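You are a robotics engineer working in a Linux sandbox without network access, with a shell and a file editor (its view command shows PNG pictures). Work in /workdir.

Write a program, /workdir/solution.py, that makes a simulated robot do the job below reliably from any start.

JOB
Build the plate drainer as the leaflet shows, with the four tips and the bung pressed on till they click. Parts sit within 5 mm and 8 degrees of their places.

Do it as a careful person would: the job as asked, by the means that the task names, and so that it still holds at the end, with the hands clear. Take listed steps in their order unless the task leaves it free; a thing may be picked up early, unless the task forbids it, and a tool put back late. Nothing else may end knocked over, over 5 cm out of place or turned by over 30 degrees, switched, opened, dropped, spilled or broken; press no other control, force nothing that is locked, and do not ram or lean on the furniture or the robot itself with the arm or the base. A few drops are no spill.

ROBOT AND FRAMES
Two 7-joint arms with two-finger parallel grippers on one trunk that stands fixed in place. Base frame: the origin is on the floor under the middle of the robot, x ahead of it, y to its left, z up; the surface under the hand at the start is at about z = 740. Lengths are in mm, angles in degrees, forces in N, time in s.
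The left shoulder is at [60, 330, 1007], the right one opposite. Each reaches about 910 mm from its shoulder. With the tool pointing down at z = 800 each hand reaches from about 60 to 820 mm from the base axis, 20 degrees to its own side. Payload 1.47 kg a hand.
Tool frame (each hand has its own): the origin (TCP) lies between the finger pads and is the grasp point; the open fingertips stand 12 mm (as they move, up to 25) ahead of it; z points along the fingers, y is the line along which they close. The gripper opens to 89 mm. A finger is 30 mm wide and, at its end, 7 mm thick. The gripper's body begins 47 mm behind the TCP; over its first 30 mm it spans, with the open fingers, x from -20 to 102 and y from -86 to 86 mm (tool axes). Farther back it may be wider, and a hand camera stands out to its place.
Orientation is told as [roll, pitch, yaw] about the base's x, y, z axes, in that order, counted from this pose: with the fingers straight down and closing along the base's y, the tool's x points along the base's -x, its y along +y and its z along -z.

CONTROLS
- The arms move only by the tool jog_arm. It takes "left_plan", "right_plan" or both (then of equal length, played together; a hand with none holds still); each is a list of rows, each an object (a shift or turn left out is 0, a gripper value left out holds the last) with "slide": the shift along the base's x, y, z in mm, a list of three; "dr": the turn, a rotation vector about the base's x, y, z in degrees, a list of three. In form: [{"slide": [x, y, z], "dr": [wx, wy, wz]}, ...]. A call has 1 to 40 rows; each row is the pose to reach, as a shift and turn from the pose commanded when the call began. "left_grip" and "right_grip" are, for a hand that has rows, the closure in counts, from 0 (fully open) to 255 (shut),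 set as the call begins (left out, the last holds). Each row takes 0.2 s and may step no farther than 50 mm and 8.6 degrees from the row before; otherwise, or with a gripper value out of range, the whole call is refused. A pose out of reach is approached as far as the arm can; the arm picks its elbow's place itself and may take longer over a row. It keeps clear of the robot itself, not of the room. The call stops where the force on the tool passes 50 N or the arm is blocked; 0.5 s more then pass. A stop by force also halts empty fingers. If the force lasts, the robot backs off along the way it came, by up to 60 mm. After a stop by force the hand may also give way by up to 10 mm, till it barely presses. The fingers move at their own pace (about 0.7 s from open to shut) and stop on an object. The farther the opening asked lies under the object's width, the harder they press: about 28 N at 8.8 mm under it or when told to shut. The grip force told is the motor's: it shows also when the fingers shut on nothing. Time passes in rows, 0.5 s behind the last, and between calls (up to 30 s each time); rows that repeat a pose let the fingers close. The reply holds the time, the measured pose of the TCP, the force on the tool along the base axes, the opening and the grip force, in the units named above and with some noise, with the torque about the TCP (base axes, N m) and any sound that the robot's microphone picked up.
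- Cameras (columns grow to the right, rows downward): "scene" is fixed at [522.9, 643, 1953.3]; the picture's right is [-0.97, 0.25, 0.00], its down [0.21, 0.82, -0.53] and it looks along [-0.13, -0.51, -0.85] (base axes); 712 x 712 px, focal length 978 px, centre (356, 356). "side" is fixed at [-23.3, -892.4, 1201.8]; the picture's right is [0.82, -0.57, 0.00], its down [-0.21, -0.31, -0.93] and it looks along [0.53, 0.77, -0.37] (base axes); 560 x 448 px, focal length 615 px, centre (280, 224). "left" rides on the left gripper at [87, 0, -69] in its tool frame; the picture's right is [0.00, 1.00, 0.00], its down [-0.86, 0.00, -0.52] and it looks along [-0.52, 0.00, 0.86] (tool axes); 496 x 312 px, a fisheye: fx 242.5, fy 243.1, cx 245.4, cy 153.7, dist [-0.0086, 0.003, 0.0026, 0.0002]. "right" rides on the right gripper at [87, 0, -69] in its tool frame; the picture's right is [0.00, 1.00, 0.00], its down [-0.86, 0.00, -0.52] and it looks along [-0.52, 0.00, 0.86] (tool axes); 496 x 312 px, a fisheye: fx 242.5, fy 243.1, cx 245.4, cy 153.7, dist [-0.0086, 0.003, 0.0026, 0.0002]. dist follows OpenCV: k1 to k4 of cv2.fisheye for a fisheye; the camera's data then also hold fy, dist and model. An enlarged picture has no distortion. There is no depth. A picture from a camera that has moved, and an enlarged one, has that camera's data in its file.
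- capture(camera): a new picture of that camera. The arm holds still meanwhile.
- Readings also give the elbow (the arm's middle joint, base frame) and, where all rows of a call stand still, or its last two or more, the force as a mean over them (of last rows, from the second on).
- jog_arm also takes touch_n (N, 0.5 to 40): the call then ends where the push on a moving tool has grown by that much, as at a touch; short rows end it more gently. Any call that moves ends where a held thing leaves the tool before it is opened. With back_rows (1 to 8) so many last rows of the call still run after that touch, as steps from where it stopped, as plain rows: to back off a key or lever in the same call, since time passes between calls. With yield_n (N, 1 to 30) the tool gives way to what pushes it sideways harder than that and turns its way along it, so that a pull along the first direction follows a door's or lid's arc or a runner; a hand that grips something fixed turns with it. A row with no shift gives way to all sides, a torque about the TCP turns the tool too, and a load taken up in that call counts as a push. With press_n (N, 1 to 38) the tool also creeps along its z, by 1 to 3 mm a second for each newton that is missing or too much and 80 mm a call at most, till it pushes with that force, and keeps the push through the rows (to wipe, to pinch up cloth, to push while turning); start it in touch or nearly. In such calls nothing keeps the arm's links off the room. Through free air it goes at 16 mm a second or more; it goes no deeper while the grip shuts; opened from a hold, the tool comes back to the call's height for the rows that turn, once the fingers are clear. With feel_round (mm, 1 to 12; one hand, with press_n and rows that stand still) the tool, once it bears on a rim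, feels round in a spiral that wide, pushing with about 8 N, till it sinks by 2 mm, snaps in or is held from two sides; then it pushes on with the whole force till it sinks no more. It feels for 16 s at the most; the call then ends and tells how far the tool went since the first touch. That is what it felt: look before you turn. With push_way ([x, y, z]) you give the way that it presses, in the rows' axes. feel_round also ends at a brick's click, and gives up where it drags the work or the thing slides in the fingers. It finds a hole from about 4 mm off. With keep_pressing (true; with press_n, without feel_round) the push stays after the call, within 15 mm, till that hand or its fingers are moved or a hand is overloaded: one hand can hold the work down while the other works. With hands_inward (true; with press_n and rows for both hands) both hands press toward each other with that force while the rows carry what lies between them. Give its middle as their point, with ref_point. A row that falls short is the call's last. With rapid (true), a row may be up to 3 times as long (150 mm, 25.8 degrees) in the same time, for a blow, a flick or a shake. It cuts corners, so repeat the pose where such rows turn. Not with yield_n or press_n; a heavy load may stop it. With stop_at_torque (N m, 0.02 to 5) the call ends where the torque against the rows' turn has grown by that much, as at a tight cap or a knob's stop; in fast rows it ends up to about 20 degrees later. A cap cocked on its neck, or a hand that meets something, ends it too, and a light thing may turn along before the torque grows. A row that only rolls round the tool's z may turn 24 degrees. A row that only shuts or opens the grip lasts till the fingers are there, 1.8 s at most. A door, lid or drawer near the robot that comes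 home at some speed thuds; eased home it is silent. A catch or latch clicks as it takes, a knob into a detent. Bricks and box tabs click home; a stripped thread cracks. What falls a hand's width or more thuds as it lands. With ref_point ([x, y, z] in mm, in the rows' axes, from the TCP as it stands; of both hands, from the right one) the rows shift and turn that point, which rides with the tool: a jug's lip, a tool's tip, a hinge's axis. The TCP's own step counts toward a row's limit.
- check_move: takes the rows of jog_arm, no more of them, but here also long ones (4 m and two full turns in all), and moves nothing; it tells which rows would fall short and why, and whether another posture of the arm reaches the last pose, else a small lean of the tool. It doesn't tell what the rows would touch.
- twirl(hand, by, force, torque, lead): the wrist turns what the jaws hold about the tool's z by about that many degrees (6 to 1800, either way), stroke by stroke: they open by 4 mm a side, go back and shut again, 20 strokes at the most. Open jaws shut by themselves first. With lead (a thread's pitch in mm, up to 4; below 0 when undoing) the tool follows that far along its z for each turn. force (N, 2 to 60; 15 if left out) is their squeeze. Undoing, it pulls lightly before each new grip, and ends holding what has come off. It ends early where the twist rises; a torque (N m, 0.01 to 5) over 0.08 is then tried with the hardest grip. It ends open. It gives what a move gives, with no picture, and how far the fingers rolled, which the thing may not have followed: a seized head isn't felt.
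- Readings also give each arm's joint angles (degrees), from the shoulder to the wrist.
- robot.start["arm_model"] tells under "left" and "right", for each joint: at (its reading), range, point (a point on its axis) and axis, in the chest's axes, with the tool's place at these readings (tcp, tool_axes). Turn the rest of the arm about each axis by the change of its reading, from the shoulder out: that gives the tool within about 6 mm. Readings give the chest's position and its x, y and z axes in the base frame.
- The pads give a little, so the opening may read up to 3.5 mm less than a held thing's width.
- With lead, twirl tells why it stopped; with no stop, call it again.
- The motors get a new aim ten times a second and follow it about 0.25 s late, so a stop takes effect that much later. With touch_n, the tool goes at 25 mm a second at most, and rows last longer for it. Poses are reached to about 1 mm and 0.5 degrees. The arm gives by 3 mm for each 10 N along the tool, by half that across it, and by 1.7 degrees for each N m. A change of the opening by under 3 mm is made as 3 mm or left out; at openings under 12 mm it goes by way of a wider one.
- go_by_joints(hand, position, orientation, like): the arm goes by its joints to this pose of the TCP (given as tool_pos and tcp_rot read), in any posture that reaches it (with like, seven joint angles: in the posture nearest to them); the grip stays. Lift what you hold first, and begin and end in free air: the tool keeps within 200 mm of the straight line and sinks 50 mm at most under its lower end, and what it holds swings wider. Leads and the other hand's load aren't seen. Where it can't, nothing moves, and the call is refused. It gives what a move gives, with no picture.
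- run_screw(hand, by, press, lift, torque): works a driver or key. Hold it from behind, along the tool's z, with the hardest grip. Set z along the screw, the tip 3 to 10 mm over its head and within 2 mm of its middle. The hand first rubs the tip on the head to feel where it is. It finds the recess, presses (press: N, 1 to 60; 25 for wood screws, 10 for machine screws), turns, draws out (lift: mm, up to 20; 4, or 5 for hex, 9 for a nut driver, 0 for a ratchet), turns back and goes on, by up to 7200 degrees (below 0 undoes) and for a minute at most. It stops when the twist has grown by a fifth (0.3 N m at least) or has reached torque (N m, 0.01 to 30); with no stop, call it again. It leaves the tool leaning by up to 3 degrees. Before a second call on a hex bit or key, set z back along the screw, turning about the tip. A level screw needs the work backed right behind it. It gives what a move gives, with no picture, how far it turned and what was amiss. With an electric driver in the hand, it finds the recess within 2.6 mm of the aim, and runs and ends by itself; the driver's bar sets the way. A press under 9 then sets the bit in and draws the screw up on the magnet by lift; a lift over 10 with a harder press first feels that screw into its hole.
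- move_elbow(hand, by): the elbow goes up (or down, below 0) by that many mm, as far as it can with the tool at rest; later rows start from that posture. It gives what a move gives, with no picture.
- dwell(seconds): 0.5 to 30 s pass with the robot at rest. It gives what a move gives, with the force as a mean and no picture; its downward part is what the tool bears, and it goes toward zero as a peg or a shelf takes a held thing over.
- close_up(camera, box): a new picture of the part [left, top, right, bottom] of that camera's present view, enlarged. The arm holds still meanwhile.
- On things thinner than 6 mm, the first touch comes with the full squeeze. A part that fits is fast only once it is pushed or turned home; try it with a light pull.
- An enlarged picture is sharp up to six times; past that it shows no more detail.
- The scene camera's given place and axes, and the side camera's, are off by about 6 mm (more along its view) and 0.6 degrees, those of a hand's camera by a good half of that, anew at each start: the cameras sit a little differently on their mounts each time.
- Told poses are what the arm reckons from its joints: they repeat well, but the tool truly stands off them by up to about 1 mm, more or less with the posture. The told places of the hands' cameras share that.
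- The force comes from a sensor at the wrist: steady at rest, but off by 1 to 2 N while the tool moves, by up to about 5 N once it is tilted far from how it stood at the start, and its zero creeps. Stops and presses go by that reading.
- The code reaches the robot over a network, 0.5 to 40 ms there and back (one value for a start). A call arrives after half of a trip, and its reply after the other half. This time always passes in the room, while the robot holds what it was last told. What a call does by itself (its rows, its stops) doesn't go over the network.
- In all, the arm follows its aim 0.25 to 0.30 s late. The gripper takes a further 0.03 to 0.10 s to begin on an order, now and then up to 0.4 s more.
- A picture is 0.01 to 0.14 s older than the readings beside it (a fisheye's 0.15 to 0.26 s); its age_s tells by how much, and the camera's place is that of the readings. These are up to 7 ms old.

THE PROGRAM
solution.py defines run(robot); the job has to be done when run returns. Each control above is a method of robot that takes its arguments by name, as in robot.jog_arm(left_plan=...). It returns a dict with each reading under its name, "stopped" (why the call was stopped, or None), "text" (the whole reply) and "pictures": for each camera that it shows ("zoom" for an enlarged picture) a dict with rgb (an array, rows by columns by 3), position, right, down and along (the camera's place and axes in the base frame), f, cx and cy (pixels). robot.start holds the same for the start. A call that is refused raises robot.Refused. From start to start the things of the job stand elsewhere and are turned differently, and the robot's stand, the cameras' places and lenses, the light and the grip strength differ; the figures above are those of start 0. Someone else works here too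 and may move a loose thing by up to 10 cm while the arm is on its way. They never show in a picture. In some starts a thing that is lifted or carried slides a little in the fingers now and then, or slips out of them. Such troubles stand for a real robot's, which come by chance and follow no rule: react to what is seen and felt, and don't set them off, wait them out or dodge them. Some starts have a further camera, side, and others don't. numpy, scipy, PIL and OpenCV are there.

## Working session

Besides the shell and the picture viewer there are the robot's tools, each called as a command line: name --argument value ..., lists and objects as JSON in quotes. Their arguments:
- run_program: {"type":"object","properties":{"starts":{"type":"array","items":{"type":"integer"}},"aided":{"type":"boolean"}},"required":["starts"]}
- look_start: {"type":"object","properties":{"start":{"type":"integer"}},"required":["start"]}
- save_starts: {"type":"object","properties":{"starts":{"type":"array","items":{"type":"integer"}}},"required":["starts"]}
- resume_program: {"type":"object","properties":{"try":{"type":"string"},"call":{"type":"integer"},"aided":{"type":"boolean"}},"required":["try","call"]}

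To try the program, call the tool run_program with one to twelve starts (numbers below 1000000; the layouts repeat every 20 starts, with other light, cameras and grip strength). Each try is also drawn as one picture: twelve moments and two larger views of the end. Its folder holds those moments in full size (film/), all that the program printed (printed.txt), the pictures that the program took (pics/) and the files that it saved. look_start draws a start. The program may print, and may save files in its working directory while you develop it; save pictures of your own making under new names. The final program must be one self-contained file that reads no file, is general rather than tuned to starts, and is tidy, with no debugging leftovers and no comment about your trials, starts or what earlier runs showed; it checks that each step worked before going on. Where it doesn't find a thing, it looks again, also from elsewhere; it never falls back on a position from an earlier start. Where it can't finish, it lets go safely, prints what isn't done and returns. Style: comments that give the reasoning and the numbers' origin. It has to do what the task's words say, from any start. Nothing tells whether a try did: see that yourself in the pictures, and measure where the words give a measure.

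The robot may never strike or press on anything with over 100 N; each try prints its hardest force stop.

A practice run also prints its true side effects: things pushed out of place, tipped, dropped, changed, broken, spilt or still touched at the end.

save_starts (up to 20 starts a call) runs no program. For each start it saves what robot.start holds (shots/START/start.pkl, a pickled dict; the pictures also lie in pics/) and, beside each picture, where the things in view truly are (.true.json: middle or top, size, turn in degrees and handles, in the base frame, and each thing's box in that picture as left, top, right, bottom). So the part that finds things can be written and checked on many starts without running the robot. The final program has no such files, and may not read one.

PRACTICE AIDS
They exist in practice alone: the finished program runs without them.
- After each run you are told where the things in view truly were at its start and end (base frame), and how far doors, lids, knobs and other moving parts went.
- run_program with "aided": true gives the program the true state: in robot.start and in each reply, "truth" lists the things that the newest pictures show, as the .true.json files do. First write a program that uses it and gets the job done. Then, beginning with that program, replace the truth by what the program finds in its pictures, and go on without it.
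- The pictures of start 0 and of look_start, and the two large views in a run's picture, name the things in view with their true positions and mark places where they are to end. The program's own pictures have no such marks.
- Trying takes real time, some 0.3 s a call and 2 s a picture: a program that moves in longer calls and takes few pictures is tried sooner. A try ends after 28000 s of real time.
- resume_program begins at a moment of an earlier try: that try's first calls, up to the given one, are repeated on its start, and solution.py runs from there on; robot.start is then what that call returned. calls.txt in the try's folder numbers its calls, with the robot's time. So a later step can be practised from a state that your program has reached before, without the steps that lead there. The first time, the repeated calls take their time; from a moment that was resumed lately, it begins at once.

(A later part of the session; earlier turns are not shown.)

```bash
cd /workdir && sed -n 1,300p src/p6_job.py
```

```text
# ---------------------------------------------------------------- getting about and finding things

# Survey places (x, y to the hand's own side, lean): the first two see the whole table, the rest see behind things.
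SURVEY = [(540, 330, 31), (390, 380, 10)]
SECOND_SURVEY = [(380, 170, 10), (600, 170, 20), (580, 490, 20)]


class Scout:
    """Moves the hands about the table and keeps the scene true to it."""

    def __init__(self, robot):
        state = dict(robot.start)
        self.hands = [Hand(robot, name, state) for name in ('left', 'right')]
        self.scene, self.base = Scene(), None
        self.planner = Planner(self.scene, self.hands)

    def above(self, hand, T):
        return cruising(T, np.vstack([bulk_of(hand, self.scene.held_by(hand)), (-16, 0, 26), (16, 0, 26)]))

    def rise(self, hand):
        T = self.above(hand, hand.aim)
        if T[2, 3] > hand.aim[2, 3] + 3:
            hand.travel(T, step=30)

    def park(self, hand):
        T = tool_pose((330, 500 * hand.side, 1030), 30 * hand.side)
        if norm(hand.pose[:3, 3] - T[:3, 3]) > 20:
            try:
                self.fly(hand, T)
            except Trouble:
                hand.unwind(T)

    def other(self, hand):
        return self.hands[hand is self.hands[0]]

    def take_turn(self, hand):
        self.park(self.other(hand))

    def fly(self, hand, goal, opening=None):
        """Up, then over everything to `goal`; by a way nearer to the robot where the leaflet or the other hand is too close."""
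        self.rise(hand)
        start, bulk = hand.aim, np.vstack([hand_bulk(89)[::7], bulk_of(hand, self.scene.held_by(hand))])
        tall = [(thing.kind.shape, thing.pose) for thing in self.scene.things if thing.kind is LEAFLET]
        tall.append((hand_shape(round(self.other(hand).opening)), self.other(hand).pose))

        def room(way):
            points = apply(np.array(hand.rows(way, 45)), bulk).reshape(-1, 3)
            return min(gap_to(shape, apply(inv(T), points)) for shape, T in tall)

        ways = [[goal]]
        for back in (0, 50, 100):
            x = min(start[0, 3], goal[0, 3]) - back
            ways.append([flat(x - T[0, 3], 0, 0) @ T for T in (start, goal)] + [goal])
        hand.travel(*(ways[0] if room(ways[0]) == 14 else max(ways, key=room)), opening=opening)

    def survey(self, places):
        views = []
        for hand in self.hands:
            self.take_turn(hand)
            for x, y, lean in places:
                self.fly(hand, tool_pose((x, y * hand.side, 1030), 0, lean), opening=None if self.scene.held_by(hand) else 89)
                views.append(hand.look())
        return views

    def circle(self, target, count, points=None):
        """Pictures of a place from several sides, by the free hand that gets round it best."""
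        tours = {hand: [self.planner.viewpoint(hand, target, 45 + 360 * k / count) for k in range(count)]
                 for hand in self.hands if self.scene.held_by(hand) is None}
        hand, views = min(tours, key=lambda hand: sum(cost for cost, _ in tours[hand]) + 2 * (abs(hand.pose[1, 3]) > 480)), []
        stops = sorted([T for _, T in tours[hand] if T is not None], key=hand.roll)
        self.take_turn(hand)
        for T in stops[::-1 if hand.roll(hand.aim) > 0 else 1]:
            try:
                self.fly(hand, T, opening=89)
            except Trouble:
                continue  # the other sides will do
            views.append(hand.look(points))
        return views

    def find(self, kind, count, views, ignore=()):
        """Poses of up to `count` things of a kind. If the views do not show them all, more are added to them."""
        others = self.scene.others(*[t for t in self.scene.things if t in ignore or t.parent in ignore])
        for places in (SECOND_SURVEY, None):
            found = [fit.pose for merit, fit in search(kind.look, views, count, others)
                     if merit > kind.look.merit - (0 if places else 0.15)]
            if len(found) == count or not places:
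                return found
            views += self.survey(places)

    def find_base(self, hand):
        """From above the table's middle, else from nearer and farther and to either side."""
        for x, y in ((470, 60), (400, -120), (580, 0), (470, 250)):
            self.fly(hand, hand.within_reach(tool_pose((x, y * hand.side, 1030), 0, 15)))
            view = hand.look()
            for _, fit in search(BASE.look, [view], 1, []):
                fit = Fit(BASE.shape, fit.pose, [view], (4, 4, 4, 0.6, 0.6, 1))
                if fit.support > 0.6:
                    return flat(*fit.pose[:2, 3], TABLE, yaw_of(fit.pose)), view
        raise Trouble('the base was not found')

    def calibrate(self, hand):
        """Look at the base from three sides and at the fingers against its plain floor."""
        self.take_turn(hand)
        told = hand.mount
        for _ in range(4):
            hand.mount = told
            base, overview = self.find_base(hand)
            sides = [tool_pose(base[:3, 3] + (0, 0, 165), yaw_of(base) + turn) for turn in (0, 180, 90, 270)]
            lengthways = min(sides[:2], key=lambda T: abs(hand.roll(T))) @ pose((30, 0, 0))
            sights = []
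            for T in sorted(sorted(sides, key=lambda T: abs(hand.roll(T)))[:3], key=hand.roll) + [lengthways]:
                self.fly(hand, hand.within_reach(T), opening=89)
                sights.append([hand.look()])
            if Fit(BASE.shape, base, sights[-1], (4, 4, 4, 0.6, 0.6, 1)).support < 0.6:
                continue
            hand.travel(raised(hand.aim, -65))
            sights[-1], fingers = [hand.look()], []
            for opening in (89, 37):
                hand.grip(opening)
                edges = gripper_shape(hand.opening).edges[:, :3]
                parts = [edges] if opening < 50 else [edges[edges[:, 1] > 0], edges[edges[:, 1] < 0]]
                fingers.append([hand.look(apply(hand.pose, part)) for part in parts])
            base, _ = calibrate(hand, base, sights, [])
            base, agreed = calibrate(hand, base, sights, fingers)
            if agreed:
                floor = overview.project(apply(base, [(x, y, FLOOR) for x in range(-110, 50, 20) for y in range(-60, 30, 20)]))
                floor = floor[overview.inside(floor)].astype(int)
                hand.grey = np.median(overview.rgb[floor[:, 1], floor[:, 0]], axis=0) + 4
                return base, overview
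        raise Trouble(f'the {hand.name} camera could not be calibrated on the base')

    def take_stock(self):
        views = [View(hand, hand.lens) for hand in self.hands]
        for hand in self.hands:
            self.park(hand)
            hand.easy_posture = hand.state[hand.name + '_joint angles']
        views += self.survey(SURVEY)
        for hand in self.hands[::-1]:
            base, overview = self.calibrate(hand)
            views.append(overview)
        self.base = Thing(BASE, base)
        self.scene.things, self.scene.steps = [self.base], leaflet_steps(self.base)
        self.find_missing(views)
        for seats in self.scene.steps:  # fill each row from its far end, so that no part has to pass those that are in
            parts = self.scene.loose(seats[0].kind)
            if parts and seats[0].kind in (HOOP, PRONG, RAIL):
                source = apply(inv(base), parts[0].middle)
                seats.sort(key=lambda seat: -norm(seat.locals[0][:2, 3] - source[:2]))

    def find_missing(self, views):
        """Search for all of the kit that is not known yet: big things first, as they hide the small ones."""
        for kind, count, part, slots in KIT:
            missing = count - sum(thing.kind is kind for thing in self.scene.things)
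            for T in self.find(kind, missing, views) if missing else ():
                thing = Thing(kind, T)
                self.scene.things += [thing] + [Thing(part, flat(x, y, STAND_FLOOR), thing) for x, y in slots]
        self.scene.map_table(views)

    def around(self, thing):
        """The (shape, pose) of all that may hide a thing."""
        others = self.scene.others(thing) + [(gripper_shape(hand.opening), hand.pose) for hand in self.hands]
        return [(shape, T) for shape, T in others if norm(T[:3, 3] - thing.middle) < 330]

    def measure(self, thing, views, play, least, start=None):
        """Fit a thing where it should be, turning about its foot. True, and its pose is updated, if it is there."""
        T = thing.pose if start is None else start
        axes = None if thing.fallen else T
        fit = Fit(thing.kind.shape, T, views, np.array(play) * (1, 1, 1, 1, 1, thing.kind.turns == 2), axes, self.around(thing))
        there = fit.seen > 12 and fit.support > least
        if there:
            thing.put(fit.pose, thing.parent)
        return there

    def measure_on_table(self, thing, views, least=0.5):
        level = flat(*thing.pose[:2, 3], TABLE, yaw_of(thing.pose))
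        return self.measure(thing, views, (2, 2, 0.6, 0.15, 0.15, 1), least, level)

    def find_again(self, thing):
        """The base or a stand is not where it was: search the table anew."""
        found = self.find(thing.kind, 1, self.survey(SURVEY), [thing])
        if not found:
            raise Trouble(f'the {thing.kind.name} was not found again')
        thing.put(found[0], None)

    def locate(self, part):
        """Find a part that fell or was moved, however it lies: near where it was, then ever farther from there.

        Wide pictures give guesses and enlarged ones test them. A part that is really there gets a
        support over 0.6 unless it is half hidden; holes, shadows and rims get 0.5 at most.
        """
        kind, others, best = part.kind, self.scene.others(), (0.0, None)
        places = sorted(itertools.product((300, 500, 700), range(-400, 401, 200)), key=lambda at: norm(at - part.middle[:2]))
        for place, sides in [(part.middle[:2], 4), (part.middle[:2], 5), *((place, 4) for place in places)]:
            for score, T in self.guesses(part, place, self.circle(np.r_[place, TABLE + 20], sides))[:3]:
                close = self.circle(apply(T, kind.shape.middle), 3, apply(T, kind.shape.edges[:, :3]))
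                for shift in (2.5, 1.5):
                    fit = fit_fallen(kind, T, close, others, shift, kind.twins)
                    T = fit.pose
                if fit.seen > 12 and self.scene.has_room_for(kind, T):
                    if fit.support > 0.6:
                        return self.note(part, T)
                    best = max(best, (fit.support + score / 2, T), key=lambda pair: pair[0])
            if best[0] > 0.72 and sides == 5:
                break
        if best[0] <= 0.72:
            raise Hopeless(f'the {kind.name} is nowhere to be seen')
        return self.note(part, best[1])

    def guesses(self, part, place, views):
        """The (score, pose) at which the views may show a lost part, best first.

        It may well be where it was let go, or have dropped into a seat or back into its stand.
        """
        if len(views) < 2:
            return []
        kind = part.kind
        likely = [part.pose, part.origin] + [seat.pose for seat in self.scene.open_seats() if seat.kind is kind and all(seat.hosts)]
        guesses = Volume(views, place, kind, self.scene).guesses(6) + [(0.4, T) for T in likely if norm(T[:2, 3] - place) < 150]
        fits = [(score, fit_fallen(kind, T, views, self.scene.others(), 2.5)) for score, T in guesses if score > 0.22]
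        return [(score, fit.pose) for score, fit in sorted(fits, key=lambda pair: -pair[0] - pair[1].support)
                if score + fit.support > 0.75 and self.scene.has_room_for(kind, fit.pose)]

    def note(self, part, T):
        """Where a lost part was found: it may have dropped right into a seat, or stand as it did."""
        part.lost, points = False, part.kind.shape.underside(T)
        floor = TABLE + FLOOR * (abs(apply(inv(self.base.pose), points)[:, :2]) < BASE.shape.bounds[1, :2]).all(1)
        T = raised(T, np.clip((floor - points[:, 2]).max(), 0, 3))  # its height is what looks from above tell worst
        for seat in self.scene.open_seats():
            if seat.kind is part.kind and all(seat.hosts) and seat.holds(T) and (part.clicked or not part.kind.press):
                return seat.take(part)
        part.fallen = tilt_of(T) > 5 or abs(T[2, 3] - TABLE) > 2.5
        if part.kind.turns == 24 and tilt_of(T) % 175 > 5:  # any roll is as good: let a pinch's axis be level
            T = frame(T[:3, 3], unit(np.cross(Z, T[:3, 2])), T[:3, 2])
        part.put(T, None)


# ---------------------------------------------------------------- the job

# Offsets for new tries at a hole; the narrowest, a divider's slot, leaves 0.8 mm a side.
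NUDGES = [(0, 0), (0, 0), (0, 0.8), (0, -0.8), (1, 0), (-1, 0), (1, 1), (-1, -1), (1, -1), (-1, 1)]


class Job(Scout):
    # ---- picking up and setting down

    def sight(self, hand, part):
        """Measure a part that is to be picked; it or its stand may have been moved."""
        stand = part.parent
        if stand is not None and not self.measure_on_table(stand, [hand.look()], 0.35):
            self.find_again(stand)
            raise Trouble(f'the {stand.kind.name} had been moved')
        views = [hand.look(part.points)]
        if part.fallen:
            there = self.measure(part, views, (0.6, 0.6, 0.6, 0.6, 0.6, 0.6), 0.3)
        elif stand is None:
            there = self.measure_on_table(part, views, 0.4)
        else:
            there = self.measure(part, views, (0.6, 0.6, 0.3, 0.8, 0.8, 0.7), 0.4)
        if not there:
            part.lost = True
            raise Trouble(f'the {part.kind.name} is not where it was')

    def grab(self, hand, part, grasp):
        """Shut the fingers on a part. They draw it into their middle plane; along them it stays where it was seen."""
        x, _, z, _, pitch, _ = twist(inv(hand.pose) @ part.pose @ grasp.tool)
        hand.grip(0)
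        if not max(grasp.width - 3.5, 1.5) < hand.opening < grasp.width + 2.5:
            hand.grip(grasp.opening)
            raise Trouble(f'the fingers did not shut on the {part.kind.name}')
        if part.grasp is None:
            part.origin = part.pose
        part.local, part.parent = pose((x, 0, z), (0, pitch, 0)) @ inv(grasp.tool), hand
        part.grasp, part.tries, part.clicked = grasp, 0, False

    def check_hold(self, part):
        if part.parent.opening < part.grasp.width / 2:
            raise Trouble(f'the {part.kind.name} slipped out')

    def fit_held(self, part, views, play):
        """The play counts in the tool's axes, from between the pads."""
        return Fit(part.kind.shape, part.pose, views, play, part.parent.pose @ pose((0, 0, 17)), self.around(part))

    def confirm(self, part, fit, least):
        self.check_hold(part)
        if fit.support < least:
            raise Trouble(f'the {part.kind.name} is not in the fingers as it was')
        part.put(fit.pose, part.parent)

    def pick(self, plan):
        hand, part, grasp = plan.hand, plan.part, plan.grasp
        self.take_turn(hand)
        self.planner.failed.append((hand, part.pose @ grasp.tool))
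        tips = apply(grasp.tool, (0, 0, fingertip(grasp.opening)))
        clear = ((part.kind.shape.edges[:, :3] - tips) @ grasp.back).max() + 10  # the fingers are off the part from here

        def tool(back):
            return part.pose @ grasp.backed(back)
```

```bash
cd /workdir && sed -n 300,600p src/p6_job.py
```

```text
        start = max(self.above(hand, tool(clear)), tool(clear), key=lambda T: T[2, 3])
        if not hand.can_reach([self.above(hand, hand.aim), start, tool(0)] + ([plan.via @ grasp.tool] if plan.taker else [])):
            raise Trouble(f'the {hand.name} arm cannot take the {part.kind.name} in that way')
        self.fly(hand, start, opening=grasp.opening)
        self.sight(hand, part)
        if hand.pose[2, 3] > tool(clear)[2, 3] + 44:
            hand.travel(raised(tool(clear), 20), step=30)
            self.sight(hand, part)
        hand.travel(tool(clear), step=12)
        deeper = 1.5 * part.fallen  # what lies flat is pinched with the fingertips on the table
        touched = hand.move(tool(3), tool(-deeper), step=5, touch_n=3 if part.fallen else 4)
        try:
            if touched and norm(hand.pose[:3, 3] - tool(0)[:3, 3]) > 4:
                raise Trouble(f'the fingers met something on their way to the {part.kind.name}')
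            if touched:  # the fingertips swing forward as they shut
                hand.play([hand.aim @ pose((0, 0, min(fingertip(grasp.opening) - fingertip(grasp.width), 0) - 0.2))] * 2)
            self.grab(hand, part, grasp)
        except Trouble:
            hand.move(tool(clear), step=10)
            part.lost = part.parent is None
            raise
        self.planner.failed.pop()

    def carry(self, part, goal):
        hand = part.parent
        hand.travel(goal, rows=low_way(self.scene, hand, part, goal))
        self.check_hold(part)

    def hand_over(self, plan):
        giver, taker, part = plan.hand, plan.taker, plan.part
        self.carry(part, plan.via @ plan.grasp.tool)

        def tool(back):
            return part.pose @ plan.second.tool @ pose((0, 0, -back))

        clear = -apply(inv(plan.second.tool), part.kind.shape.edges[:, :3])[:, 2].min() + 35
        self.fly(taker, tool(130), opening=plan.second.opening)
        try:
            for play in (2.0, 0.8):
                taker.travel(tool(clear + 10 * play), step=20)
                fit = self.fit_held(part, [hand.look(part.points) for hand in self.hands], play * np.array([1, 0.5, 1, 1.5, 2, 1.5]))
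                self.confirm(part, fit, 0.3)
            taker.travel(tool(clear), step=10)
            if taker.move(tool(0), step=5, touch_n=4) and norm(taker.pose[:3, 3] - tool(0)[:3, 3]) > 3:
                raise Trouble(f'the {taker.name} hand could not get round the {part.kind.name}')
            self.grab(taker, part, plan.second)
        except Trouble:
            taker.move(tool(130), step=20)
            raise
        giver.grip(plan.grasp.opening)
        giver.travel(giver.aim @ pose((0, 0, -45)), giver.aim @ pose((0, 0, -120)), step=20)
        self.park(giver)

    def let_go(self, part, back):
        hand, grasp = part.parent, part.grasp
        hand.grip(grasp.opening)
        away = part.pose[:3, :3] @ grasp.back
        part.put(part.pose, None)
        part.grasp, part.lost = None, True
        hand.travel(pose(back * away) @ hand.aim, step=10)
        self.rise(hand)

    def set_down(self, part, where=None):
        hand = part.parent
        self.take_turn(hand)
        if where is None:
            held = replace(part.grasp, tool=inv(part.local))
            cost, where = self.planner.resting_place(hand, part, held, self.planner.free_spots(part))
            if cost == np.inf:
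                raise Trouble(f'there is no room to set the {part.kind.name} down')
        T = where @ inv(part.local)
        self.carry(part, raised(T, 12))
        hand.move(raised(T, -4), step=3, touch_n=3)
        part.grasp = replace(part.grasp, back=where[2, :3])
        self.let_go(part, 30)

    # ---- putting in

    def measure_held(self, part, views, doubtful):
        """Between the pads a part can shift along the tool's x and z and swing about its y, which its
        own hand's camera tells worst. Where it may have slid, the other hand takes a look from the side."""
        along, helper = 0.05 if part.kind is HOOP else 1, self.other(part.parent)
        firm, slid = (along, 0.5, along, 0.8, 0.8 * along, 0.1), (4, 0.5, 4, 0.8, 5, 0.1)
        fit = self.fit_held(part, views, firm)
        doubtful = doubtful or fit.support < 0.6 or self.fit_held(part, views, slid).support > fit.support + 0.2
        if doubtful and (side := self.planner.side_view(helper, part)) is not None:
            with contextlib.suppress(Trouble):
                self.fly(helper, side, opening=89)
                both = self.fit_held(part, [*views, helper.look(part.points)], slid)
                if abs(both.change).max() > 1.5:  # by less than that the two cameras may disagree
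                    self.confirm(part, both, 0.5)
                    fit = self.fit_held(part, views, firm)
            self.park(helper)
        self.confirm(part, fit, 0.45)

    def measure_seat(self, hand, part, seat, doubtful):
        wide = hand.look()
        if not self.measure_on_table(self.base, [wide]):
            self.find_again(self.base)
            raise Trouble('the base had been moved')
        mouth = apply(raised(seat.pose, seat.depth - 8), part.kind.shape.edges[:, :3] * (1.3, 1.3, 0))
        close = [hand.look(np.vstack([part.points, mouth]))]
        if close[0].focal[0] < 800 and part.kind is not HOOP:
            eye = wide.camera[:3, 3]
            close.append(hand.look(mouth[[norm(mouth - eye, axis=1).argmin()]]))
        for host in seat.hosts:
            if host is self.base:
                self.measure_on_table(host, [wide, *close])
            elif not self.measure(host, close, self.play_of(host), 0.35):
                raise Trouble(f'the {host.kind.name} is not in its place')
        self.measure_held(part, close, doubtful)
        if part.kind is HOOP:
            self.measure_leg(hand, part, seat)

    def measure_leg(self, hand, hoop, seat):
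        """Hold the leg nearest to the camera half in front of its hole and see how much it covers."""
        eye = (hand.pose @ hand.mount)[:3, 3]
        side = np.sign(apply(inv(hoop.pose), eye)[0])
        rail, local = min(zip(seat.hosts, seat.locals), key=lambda pair: norm(pair[0].pose[:3, 3] - eye))
        for beyond in (0, 4, -4, 8, -8):
            hole, eye = apply(rail.pose, (local[0, 3], 0, 21.3)), (hand.pose @ hand.mount)[:3, 3]
            edge = apply(hoop.pose, (side * (44.4 + beyond), 0, 0))
            goal = hole + (eye - edge) * 10 / (eye - edge)[2]
            hand.travel(flat(*goal - edge) @ hand.pose, step=8)
            view = hand.look([hole])
            self.measure(rail, [view], (0.4, 0.4, 0.1, 0.05, 0.05, 0.05), 0.35)
            shift = shift_over_hole(view, HOOP.shape, hoop.pose, apply(rail.pose, (local[0, 3], 0, 21.3)))
            if shift is not None:
                return hoop.put(flat(*0.95 * shift) @ hoop.pose, hand)

    @staticmethod
    def play_of(part):
        """Seated parts have half a millimetre of play; slender ones may lean in it by up to 3 degrees."""
        lean = 1.5 if part.kind in (PRONG, HOOP, TIP) else 0.3
        return 0.6, 0.6, 0.4, lean, lean, 0.6

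    def lower(self, hand, T, depth, force):
        """From `depth` + 3 above `T` down to a touch; slowly where the part enters and where it lands."""
        heights = np.r_[np.arange(depth + 1.5, depth - 5, -1.5), np.arange(depth - 8, 4, -5), np.arange(3, -4.5, -1.5)]
        heights = np.minimum.accumulate(heights)
        touched = hand.play([raised(T, h) for h in heights[heights < hand.aim[2, 3] - T[2, 3]]], touch_n=force)
        return touched, hand.pose[2, 3] - T[2, 3]

    def press(self, hand, part, force):
        """Returns whether the part clicked on and has not popped off again."""
        hand.play([hand.aim] * 8, press_n=force, push_way=[0, 0, -1])
        heard = hand.state['text']
        for _ in range(6):  # the arm is a spring of 0.3 mm/N that stays wound up after a press
            if hand.force[2] > 2.5:
                hand.play([raised(hand.aim, 0.3 * hand.force[2])] * 3)
                heard += hand.state['text']
        self.check_hold(part)
        return re.findall(r'\b(snap|click|pop)', heard)[-1:] in (['snap'], ['click'])

    def push_home(self, hand, part, T, depth, left):
        """After a first touch short of the bottom, push on a little harder for as long as that gains anything."""
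        for tries in range(5):
            before, (touched, left) = left, self.lower(hand, T, depth, 6)
            self.check_hold(part)
            if not touched or left < 3 or (tries and before - left < 1):
                break
        return left

    def insert(self, part, seat):
        hand, kind = part.parent, part.kind
        turn = self.planner.best_turn(hand, part, seat.pose, replace(part.grasp, tool=inv(part.local)))[1]
        if turn is None:
            part.tries = 2
            raise Trouble(f'the {kind.name} cannot be brought to its place as it is held')

        def tool(height, nudge=(0, 0)):
            return raised(seat.pose, height) @ flat(*nudge, 0) @ turn @ inv(part.local)

        def hover():
            """The more the hand leans, the more steeply it looks down: draw back so that the part does not hide its seat."""
            T = tool(seat.depth + 16)
            return flat(*-20 * T[:2, 2], 0) @ T

        part.fallen, part.tries = False, part.tries + 1
        self.take_turn(hand)
        self.carry(part, hover())
        for attempt, nudge in enumerate(NUDGES):
            self.measure_seat(hand, part, seat, attempt % 3 == 2)
            hand.travel(tool(seat.depth + 8, nudge), step=8)
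            hand.travel(tool(seat.depth + 3, nudge), step=5)
            touched, left = self.lower(hand, tool(0, nudge), seat.depth, 3)
            self.check_hold(part)
            if kind.press:  # no harder than need be: on a rim, 20 N roll a tip round between the pads
                part.clicked = self.press(hand, part, kind.press + 2.5 * (attempt // 2))
            elif touched and left > 3:
                left = self.push_home(hand, part, tool(0, nudge), seat.depth, left)
            if part.clicked or (not kind.press and left < min(seat.depth / 2, 9)):
                break
            hand.travel(tool(seat.depth + 10), hover(), step=15)
            self.check_hold(part)
        else:
            raise Trouble(f'the {kind.name} does not go in')
        self.let_go(part, 30)
        if part.clicked or left < 3:  # else it stays lost till a look from all sides has settled it
            seat.take(part)
            part.lost = False
            if not self.measure(part, [hand.look(part.points)], self.play_of(part), 0.3):
                self.doubt(seat)
            elif kind is HOOP:
                seat.take(part)  # it leans at the least touch

    def doubt(self, seat):
        seat.part.put(seat.part.pose, None)
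        seat.part.lost, seat.part = True, None

    # ---- step by step

    def held(self):
        """The part that is in a hand, if any. One that has slipped out is lost from now on."""
        for part in self.scene.things:
            if part.grasp and part.parent.opening < part.grasp.width / 2:
                part.put(part.pose, None)
                part.grasp, part.lost = None, True
        return next((part for part in self.scene.things if part.grasp), None)

    def advance(self, seat):
        """Do the next thing that brings a part nearer to this seat."""
        held, lost = self.held(), [thing for thing in self.scene.things if thing.lost]
        if held and (held.fallen or held.tries > 1):
            self.set_down(held)
        elif held:
            self.insert(held, seat)
        elif lost:
            self.locate(lost[0])
        elif not self.scene.loose(seat.kind):
            self.find_missing(self.survey(SURVEY))
            if not self.scene.loose(seat.kind):
                raise Trouble(f'a {seat.kind.name} was not found')
        else:
            plan = self.planner.plan(seat)
            self.pick(plan)
            if plan.taker:
                self.hand_over(plan)
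            if plan.taker or plan.via is None:
                self.insert(plan.part, seat)
            else:
                self.set_down(plan.part, plan.via)

    def inspect(self):
        """Look round the whole drainer: a part that is no longer in its seat counts as lost."""
        views = self.circle(self.base.middle + (0, 0, 50), 4)
        if not self.measure_on_table(self.base, views, 0.35):
            return self.find_again(self.base)
        for seat in itertools.chain(*self.scene.steps):
            fit = Fit(seat.kind.shape, seat.part.pose, views, self.play_of(seat.part), seat.part.pose, self.around(seat.part))
            if fit.seen > 12 and fit.support < 0.25:
                self.doubt(seat)

    def fill_seats(self):
        """In the leaflet's order. A part that drops takes two or three steps more, so 25 are ample for one seat."""
        steps = collections.Counter()
        while seats := self.scene.open_seats():
            steps[seats[0]] += 1
            try:
                self.advance(seats[0])
            except Trouble as trouble:
                steps[seats[0], str(trouble)] += 1
                if steps[seats[0], str(trouble)] > 6:
                    raise
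                print(f'Trying again: {trouble}.')
            if steps[seats[0]] > 25:
                raise Hopeless(f'the {seats[0].kind.name} could not be put in')

    def build(self):
        self.fill_seats()
        self.inspect()
        self.fill_seats()

    def withdraw(self):
        """Set down what is still held, if need be right where it is, and take both hands away."""
        with contextlib.suppress(Trouble):
            if part := self.held():
                self.set_down(part)
        with contextlib.suppress(Trouble):
            if part := self.held():
                part.parent.move(raised(part.parent.aim, TABLE - 5 - part.points[:, 2].min()), step=10, touch_n=3)
                self.let_go(part, 30)
        for hand in self.hands:
            with contextlib.suppress(Trouble):
                self.park(hand)


def run(robot):
    job = Job(robot)
    try:
        job.take_stock()
        job.build()
        print('The plate drainer is built.')
    except (Trouble, Hopeless) as reason:
        missing = collections.Counter(seat.kind.name for seat in job.scene.open_seats())
        print(f'Stopped: {reason}. Not put in:', ', '.join(f'{n} x {name}' for name, n in missing.items()) or 'any part')
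    finally:
        job.withdraw()
```

```bash
cd /workdir && python3 - <<'E'
import cv2,glob,numpy as np
fs=sorted(glob.glob('tmp/f_*.png'))
ims=[cv2.resize(cv2.imread(f),(300,300),interpolation=cv2.INTER_AREA) for f in fs]
while len(ims)%5: ims.append(np.zeros_like(ims[0]))
cv2.imwrite('tmp/a.png',np.vstack([np.hstack(ims[i:i+5]) for i in range(0,len(ims),5)]))
E
cat dev/mock.py; cat dev/off.py; cat tmp/u7.py
```

```text
"""A robot that moves perfectly and an eye that is always right: to try the logic without the simulator."""
import sys; sys.path.insert(0,'/workdir/dev'); sys.path.insert(0,'/workdir/tmp')
import off
from off import *
from u7 import scene_job
class Mock(Rb):
    def __init__(s, job): s.job, s.st, s.rows, s.width = job, job.hands[0].state, [], {}
    def jog_arm(s, **o):
        for h in s.job.hands:
            if h.name + '_plan' not in o: continue
            P = o[h.name + '_plan']; assert 1 <= len(P) <= 40, len(P)
            T0 = prev = h.aim
            for r in P:
                T = pose(T0[:3, 3] + r['slide']); T[:3, :3] = pose(turn=r['dr'])[:3, :3] @ T0[:3, :3]
                d = twist(inv(prev) @ T); assert norm(d[:3]) <= 50 and norm(d[3:]) <= 8.6, d
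                prev = T; s.rows.append((h, T, s.job.scene.held_by(h)))
                if s.watch: s.watch(h, T)
            s.st[h.name + '_tool_pos'] = T[:3, 3]; s.st[h.name + '_tcp_rot'] = Rotation.from_matrix(T[:3, :3] * (-1, 1, -1)).as_euler('xyz', degrees=True)
            s.st[h.name + '_joint angles'] = [0] * 6 + [h.roll(T) * h.roll_sign]
            if h.name + '_grip' in o: s.st[h.name + '_opening'] = 89.3 * (1 - o[h.name + '_grip'] / 255) or s.width[h]
        return dict(stopped=None, text='snap')
    watch = None
    def check_move(s, **o): return dict(text='ok')
    def capture(s, camera): return dict(pictures={camera: s.job.hands[0].lens})
    def close_up(s, camera, box): return dict(pictures={'zoom': s.job.hands[0].lens})
class FakeFit:
    def __init__(s, shape, T, views, play, axes=None, others=()): s.pose, s.support, s.seen, s.change = T, 0.9, 99, np.zeros(6)
def mock(j):
    m = Mock(j)
    for h in j.hands: h.robot = m
    off.Fit = FakeFit; off.shift_over_hole = lambda *a: np.zeros(3)
    grab = j.grab
    def g(hand, part, grasp): m.width[hand] = grasp.width; return grab(hand, part, grasp)
    j.grab = g
    def locate(part): j.circle(part.middle, 4); j.note(part, part.pose)
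    j.locate = locate
    return m
"""Offline harness: loads the program's sources and the saved views of a run."""
import pickle, glob, time, json, sys, os
def build(*names):
    return ''.join(open('/workdir/src/%s.py' % n).read() for n in names)
exec(compile(build('p1_geom', 'p1b_kit', 'p2_view', 'p2b_search', 'p2c_hunt', 'p3_hand', 'p4_scene', 'p5_plan', 'p6_job'), 'lib', 'exec'))
np.set_printoptions(suppress=True, precision=2, linewidth=170)
class FH: pass
def pk(d, name):
    if os.path.exists(d + '/%s.pkl' % name): return pickle.load(open(d + '/%s.pkl' % name, 'rb'))
    out = []
    with open(d + '/%s.pks' % name, 'rb') as f:
        while f.peek(1): out.append(pickle.load(f))
    return out
def load(d):
    L = pk(d, 'views'); H = {}; V = []
    for n, e in enumerate(L):
        h = H.get(e['hand'])
        if h is None:
            h = H[e['hand']] = FH(); h.name = e['hand']; h.mount = e['mount']; h.grey = np.array([128., 128, 128]); h.told = e['mount']
        h.pose, h.opening = e['tool'], e['opening']
        v = View(h, dict(e['pic'], rgb=cv2.imread(d + '/v%03d.png' % n)[:, :, ::-1].copy())); v.tag = e['tag']; v.n = n; v.e = e; V.append(v)
    return H, V
def truth(st):
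    T = {}
    for f in glob.glob('/workdir/shots/%d/pics/*.true.json' % (st % 20)):
        for t in json.load(open(f))['things']: T[t['name'], tuple(t['centre'])] = t
    return list(T.values())
def draw(v, items, sc=1.5):
    im = cv2.resize(v.rgb[:, :, ::-1], None, fx=sc, fy=sc, interpolation=cv2.INTER_CUBIC)
    for k, (s, T) in enumerate(items):
        for q in Outline(v, s, T, T, []).pixels:
            cv2.circle(im, tuple((((q + .5) * sc - .5) * 16).astype(int)), 12, [(0, 0, 255), (0, 255, 0), (255, 0, 255), (0, 255, 255)][k % 4], -1, cv2.LINE_AA, 4)
    return im
def sheet(ims, cols, name='/workdir/tmp/a.png'):
    h = max(i.shape[0] for i in ims); w = max(i.shape[1] for i in ims)
    M = np.zeros((-(-len(ims) // cols) * h, cols * w, 3), np.uint8)
    for k, i in enumerate(ims): M[k // cols * h:k // cols * h + i.shape[0], k % cols * w:k % cols * w + i.shape[1]] = i
    cv2.imwrite(name, M)
RUNS = sorted(glob.glob('/workdir/runs/00[78]_start*'), key=lambda d: int(d.split('start')[1]))

KINDS = {k.name: k for k in [LEAFLET, BASE, RAIL, HOOP, BUNG, PRONG, TIP, HOLDER, DIVIDER] + [s[0] for s in KIT if s[2]]}
class Rb:
    class Refused(Exception): pass
def job_at(d, n):
    """A Job as it stood at snapshot n of a run."""
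    S = pk(d, 'snaps')[n]; r = Rb(); r.start = pickle.load(open('/workdir/shots/0/start.pkl', 'rb')); j = Job(r); sc = j.scene
    for k in ('clutter', 'safe'): setattr(sc, k, np.unpackbits(S[k])[:GRID[..., 0].size].reshape(GRID.shape[:2]))
    for e in S['things']:
        t = Thing(KINDS[e['kind']], e['pose']); t.lost, t.fallen = e['lost'], e['fallen']; sc.things.append(t)
    j.base = sc.things[0]; sc.steps = leaflet_steps(j.base); seats = list(itertools.chain(*sc.steps))
    for e, t in zip(S['things'], sc.things):
        pass
    for kind in (RAIL, HOOP, BUNG, PRONG, TIP, HOLDER, DIVIDER):
        for e, t in zip(S['things'], sc.things):
            if e['seat'] is not None and t.kind is kind: min([s for s in seats if s.kind is kind and all(s.hosts)], key=lambda s: norm(apply(s.pose, kind.shape.middle) - t.middle)).part = t
    return j, S
# dry run of the planner on the surveyed scenes
import sys; sys.path.insert(0,'dev')
from off import *
def scene_job(st):
    b,K=pickle.load(open('tmp/scene%d.pkl'%st,'rb'));r=Rb();r.start=pickle.load(open('shots/%d/start.pkl'%st,'rb'));j=Job(r)
    j.base=Thing(BASE,b);T_=j.scene.things;T_.append(j.base)
    for n,T in K:
        t=Thing(KINDS[n],T);T_.append(t)
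        for k,_,part,slots in KIT[3:6]:
            if k.name==n: T_+=[Thing(part,flat(x,y,4),t) for x,y in slots]
    paint(j.scene.safe, np.vstack([t.points for t in T_]), 1); j.scene.steps=leaflet_steps(j.base); return j
if __name__=='__main__':
  for f in sorted(glob.glob('tmp/scene*.pkl'),key=lambda f:int(f[9:-4]))[int(sys.argv[1])::2]:
    st=int(f[9:-4]); j=scene_job(st); out=[]; t=time.time()
    for seat in itertools.chain(*j.scene.steps):
        try: p=j.planner.plan(seat);part=p.part;out.append('%s%s%d(%.0f)'%(seat.kind.name[:2],p.hand.name[0].upper(),tilt_of(p.part.pose@p.grasp.tool@DOWN)+.1,p.cost)+('w' if p.grasp.width==3 else '')+('H' if p.taker else 'S' if p.via is not None else ''))
        except Trouble: out.append('**%s**'%seat.kind.name);part=j.scene.loose(seat.kind)[0]
        seat.take(part)
    print(st,' '.join(out),'%.0fs'%(time.time()-t))
```

View /workdir/tmp/a.png

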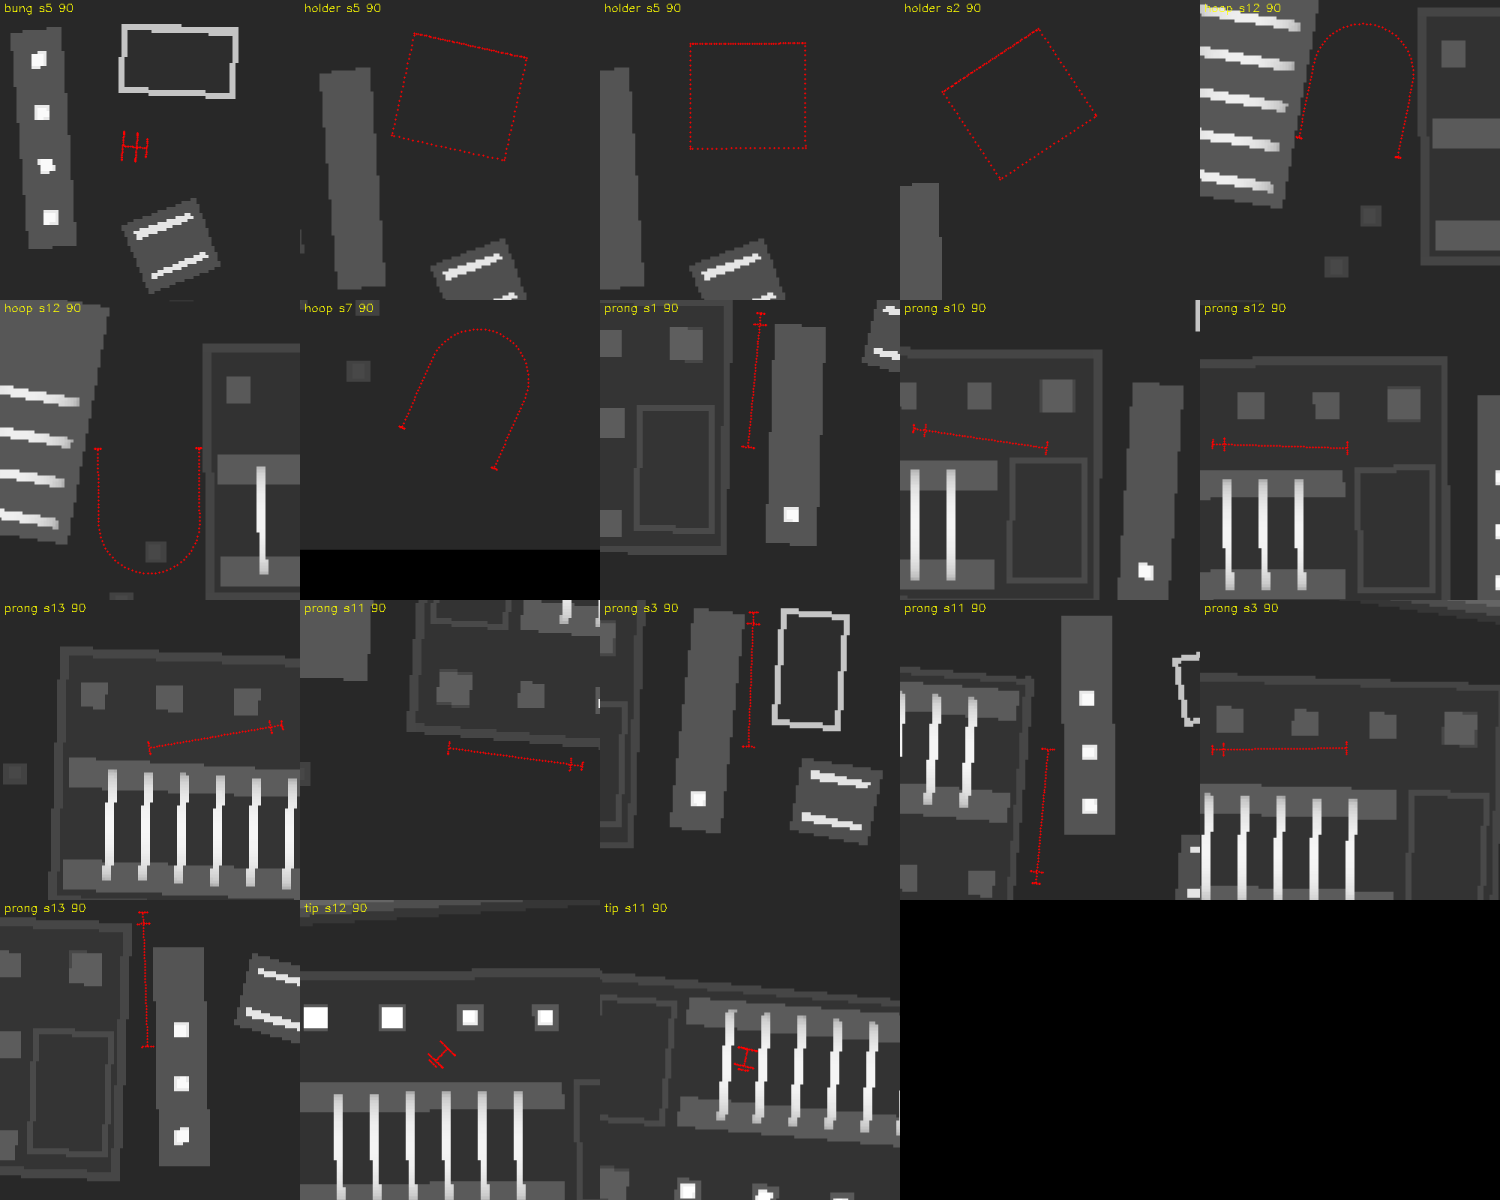

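```bash
cd /workdir && cat src/dbg0.py src/dbg1.py src/e_drop.py dev/sum.py; ls runs | tail -70 | tr '\n' ' '
```

```text
# ================= development only
import pickle, time
VIEWS = []
def DUMP(name, x):
    with open(name + '.pks', 'ab') as f: pickle.dump(x, f)
def LOG(*a):
    with open('log.txt', 'a') as f: __import__('builtins').print(*a, file=f)
_look, _play = Hand.look, Hand.play
def look(self, points=None):
    v = _look(self, points); v.n = len(VIEWS)
    VIEWS.append(dict(hand=self.name, tool=v.tool, opening=self.opening, mount=self.mount, t=self.state['t'], tag=TAG[0],
                      pic=dict(f=v.focal[0], fy=v.focal[1], cx=v.centre[0] + .5, cy=v.centre[1] + .5, dist=v.dist)))
    cv2.imwrite('v%03d.png' % v.n, v.rgb[:, :, ::-1]); DUMP('views', VIEWS[-1])
    LOG('   look v%03d' % v.n, self.name, TAG[0])
    return v
def play(self, rows, opening=None, **o):
    r = _play(self, rows, opening, **o); s = self.state; h = self.name
    extra = [l[:90] for l in s['text'].split('\n') if l and not l.startswith(('left_', 'right_', 'chest', 't:', 'left joints', 'right joints'))]
    miss = inv(rows[-1]) @ self.pose
    LOG('   %s t%.1f n%d' % (h[0], s['t'], len(rows)), s[h + '_tool_pos'], 'hd%.0f ln%.0f' % (yaw_of(self.pose @ DOWN), tilt_of(self.pose @ DOWN)), 'miss', np.round(twist(miss), 1).tolist(),
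        'F', s[h + '_ft_force'], 'op', s[h + '_opening'], 'st%.0f el%.0f j7 %.0f' % (self.stretch(self.pose), s[h + '_elbow'][2], s[h + '_joint angles'][6]), o or '', extra or '')
    return r
_call = Hand.call
def call(self, control, **a):
    r = _call(self, control, **a)
    if control == 'check_move' and 'fall short' in r['text'] or control == 'go_by_joints': LOG('   CALL', control, self.state[self.name + '_joint angles'], r['text'][:500].replace('\n', ' | '))
    return r
Hand.call = call
TAG = ['']
Hand.look, Hand.play = look, play
import traceback
_fit = Fit.__init__
QUIET = [0]
def fit_init(self, shape, T, views, play, axes=None, others=()):
    _fit(self, shape, T, views, play, axes, others)
    if not QUIET[0]:
        name = next((k.name for k in ALLK if k.shape is shape), 'other')
        LOG('     fit', name, [getattr(v, 'n', -1) for v in views], 'sup %.2f n %d' % (self.support, self.seen), np.round(self.change, 1).tolist())
        FITS.append(dict(name=name, T=T, views=[getattr(v, 'n', -1) for v in views], play=play, axes=self.axes, out=self.pose, support=self.support,
                         others=[(next((k.name for k in ALLK if k.shape is s), None), w) for s, w in others]))
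        DUMP('fits', FITS[-1])
FITS = []
Fit.__init__ = fit_init
ALLK = [LEAFLET, BASE, RAIL, HOOP, BUNG, PRONG, TIP, HOLDER, DIVIDER] + [s[0] for s in KIT if s[2]]
_search = search
def search(look, views, count, others, *a, **k):
    QUIET[0] += 1; r = _search(look, views, count, others, *a, **k); QUIET[0] -= 1
    LOG('  search', look.colour, look.height, [('%.2f/%.2f' % (m, f.support), np.round(twist(f.pose)).astype(int).tolist()) for m, f in r])
    return r
def _wrap(name, C=None):
    C = C or Job; f = getattr(C, name)
    def g(self, *a, **k):
        kind = next((x.kind.name for x in a if hasattr(x, 'kind')), '') or next((x.part.kind.name for x in a if isinstance(x, Plan)), '')
        TAG[0] = name + ' ' + kind
        LOG('==', name, kind, 't=%.0f' % self.hands[0].state['t'])
        t0 = time.process_time()
        if name in ('locate', 'plan', 'inspect'): snap(name)
        try: r = f(self, *a, **k)
        except Trouble as t: LOG('!! TROUBLE in', name, t); raise
        if isinstance(r, Plan): LOG('   plan', r.hand.name, 'cost %.1f' % r.cost, 'lean %.0f' % tilt_of(r.grasp.tool @ DOWN), 'at', np.round(r.part.pose[:3, 3]).tolist(), 'w', r.grasp.width, 'world lean %.0f' % tilt_of(r.part.pose @ r.grasp.tool @ DOWN), 'HANDOVER' if r.taker else 'SETDOWN' if r.via is not None else '', '%.1fs' % (time.process_time() - t0))
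        return r
    setattr(C, name, g)
for _n in ('calibrate', 'survey', 'pick', 'insert', 'find_again', 'locate', 'hand_over', 'set_down', 'inspect'): _wrap(_n)
_wrap('plan', Planner)
JOB, SNAPS = [], []
_init = Job.__init__
def init(self, robot): _init(self, robot); JOB.append(self)
Job.__init__ = init
def snap(name):
    j = JOB[0]; sc = j.scene; seats = list(itertools.chain(*sc.steps))
    SNAPS.append(dict(what=name, view=len(VIEWS), grey={h.name: h.grey for h in j.hands}, hands=[h.pose for h in j.hands], clutter=np.packbits(sc.clutter), safe=np.packbits(sc.safe),
        things=[dict(kind=t.kind.name, pose=t.pose, lost=t.lost, fallen=t.fallen, stand=t.parent is not None, seat=next((k for k, s in enumerate(seats) if s.part is t), None)) for t in sc.things]))
    DUMP('snaps', SNAPS[-1]); LOG('   snap', len(SNAPS) - 1)
_guesses = Volume.guesses
def guesses(self, count):
    r = _guesses(self, count); LOG('   guesses', [('%.2f' % s, np.round(apply(T, self.kind.shape.middle)).astype(int).tolist()) for s, T in r]); return r
Volume.guesses = guesses
_ff = fit_fallen
def fit_fallen(kind, T, views, others, shift, twins=()):
    QUIET[0] += 1; r = _ff(kind, T, views, others, shift, twins); QUIET[0] -= 1
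    LOG('     fallen', kind.name, [v.n for v in views], 'sup %.2f n %d' % (r.support, r.seen), np.round(apply(r.pose, kind.shape.middle), 1).tolist(), 'tilt %.0f' % tilt_of(r.pose))
    FITS.append(dict(name=kind.name, views=[v.n for v in views], out=r.pose, support=r.support)); DUMP('fits', FITS[-1])
    return r
_note = Job.note
def note(self, part, T):
    _note(self, part, T); LOG('   FOUND', part.kind.name, np.round(part.middle).tolist(), 'tilt %.0f' % tilt_of(T), 'seated' if part.parent else 'fallen' if part.fallen else 'standing')
Job.note = note
_soh = shift_over_hole
def shift_over_hole(*a):
    r = _soh(*a); LOG('   LEG', r); return r
_lower = Job.lower
def lower(self, hand, T, depth, *a):
    r = _lower(self, hand, T, depth, *a); LOG('   LOWER touched', bool(r[0]), 'left %.1f of %.1f' % (r[1], depth)); return r
Job.lower = lower
_run = run
def run(robot):
    try: _run(robot)
    except Exception: LOG(traceback.format_exc()); print(traceback.format_exc()[-700:])
_print = print
def print(*a):
    LOG('PRINT', *a)
    if not str(a[0]).startswith('Trying'): _print(*a)
# deliberate drops for development
import random as _r
DROP = dict(p=0.3, kinds=None, armed=None, rng=None, done=set())
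_carry = Job.carry
def carry(self, part, goal):
    hand = part.parent
    rng = DROP['rng'] = DROP['rng'] or _r.Random(int(self.base.pose[0, 3] * 1000))
    if id(part) in DROP['done'] or rng.random() > DROP['p'] or (DROP['kinds'] and part.kind.name not in DROP['kinds']): return _carry(self, part, goal)
    DROP['done'].add(id(part))
    rows = low_way(self.scene, hand, part, goal); k = rng.randrange(3, len(rows) + 1)
    hand.travel(rows[k - 1], rows=rows[:k]); hand.play((rows[k:] + [goal] * 2)[:2], opening=part.grasp.width + 9)
    if hand.aim[2, 3] < CRUISE + 20: hand.play([raised(hand.aim, 25)] * 2)
    hand.move(raised(hand.aim, 30)); hand.grip(0); LOG('   DROPPED at row %d of %d' % (k, len(rows)), np.round(part.middle).tolist())
    raise Trouble('test drop')
Job.carry = carry
import sys,glob,re
for d in sorted(glob.glob('/workdir/runs/%s*'%sys.argv[1]),key=lambda d:int(d.split('start')[1])):
    out='##'+d.split('_')[-1]; last=None; tr=0
    for l in open(d+'/log.txt'):
        w=l.split(); s=None
        if not w: continue
        if w[0]=='==' and w[1]=='plan': kind=w[2]
        elif w[0]=='plan': s=' |%s/%s%s%s'%(kind[:3],w[1][0],re.search(r'world lean (\d+)',l)[1],' HO' if 'HANDOVER' in l else ' SD' if 'SETDOWN' in l else '')
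        elif w[0]=='LOWER': s=' %.0f'%float(w[4])
        elif w[0]=='SLID': s=' SLID'
        elif w[0]=='DROPPED': s=' DROP'
        elif w[0]=='FOUND': s=' F'+''.join(w[2:5]).replace('.0','')+'t'+w[6]+w[7][:2]
        elif w[0]=='==' and w[1] in('set_down','find_again'): s=' '+w[1]
        elif w[0]=='PRINT' and 'test drop' not in l: s=' !'+re.sub(r'Trying again: |the ','',l[6:].strip())[:60]+'!'
        elif w[0]=='Traceback': s=' CRASH'
        elif 'heard:' in l: s=' <%s>'%re.search(r'heard: ([a-z, ]*)',l)[1]
        if 'left the tool' in l: s=(s or '')+' SLIP'
        if s and not(s==last and s.startswith(' !')): out+=s
        last=s or last
    print(out)
002_start4 003_start4 004_start4 005_start1 005_start11 005_start6 005_start8 006_start4 007_start0 008_start1 008_start10 008_start11 008_start12 008_start13 008_start2 008_start3 008_start5 008_start7 008_start9 009_start0 009_start4 010_start0 010_start1 010_start4 011_start0 011_start1 011_start4 011_start5 012_start4 013_start0 013_start1 013_start2 013_start3 013_start4 013_start5 014_start0 015_start0 016_start1 016_start4 017_start1 017_start4 018_start0 018_start2 018_start5 018_start6 019_start10 019_start7 019_start8 019_start9 020_start11 020_start12 020_start13 020_start14 020_start15 020_start16 020_start17 020_start18 020_start19 020_start21 020_start23 020_start24 
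```

```bash
cd /workdir && for d in runs/0{09,1,2}*_start*; do s=$(grep -h "slipped out\|is not in the fingers" $d/printed.txt 2>/dev/null | sed 's/Trying again: the //; s/ slipped out.//; s/ is not in the fingers as it was./~/' | tr '\n' ' '); h=$(grep -c "DROP" $d/log.txt 2>/dev/null); [ -n "$s" ] && echo "$d drops=$h: $s"; done
```

```text
runs/010_start0 drops=0: rail rail rail 
runs/017_start4 drops=3: hoop~ 
runs/018_start5 drops=0: tip~ 
```

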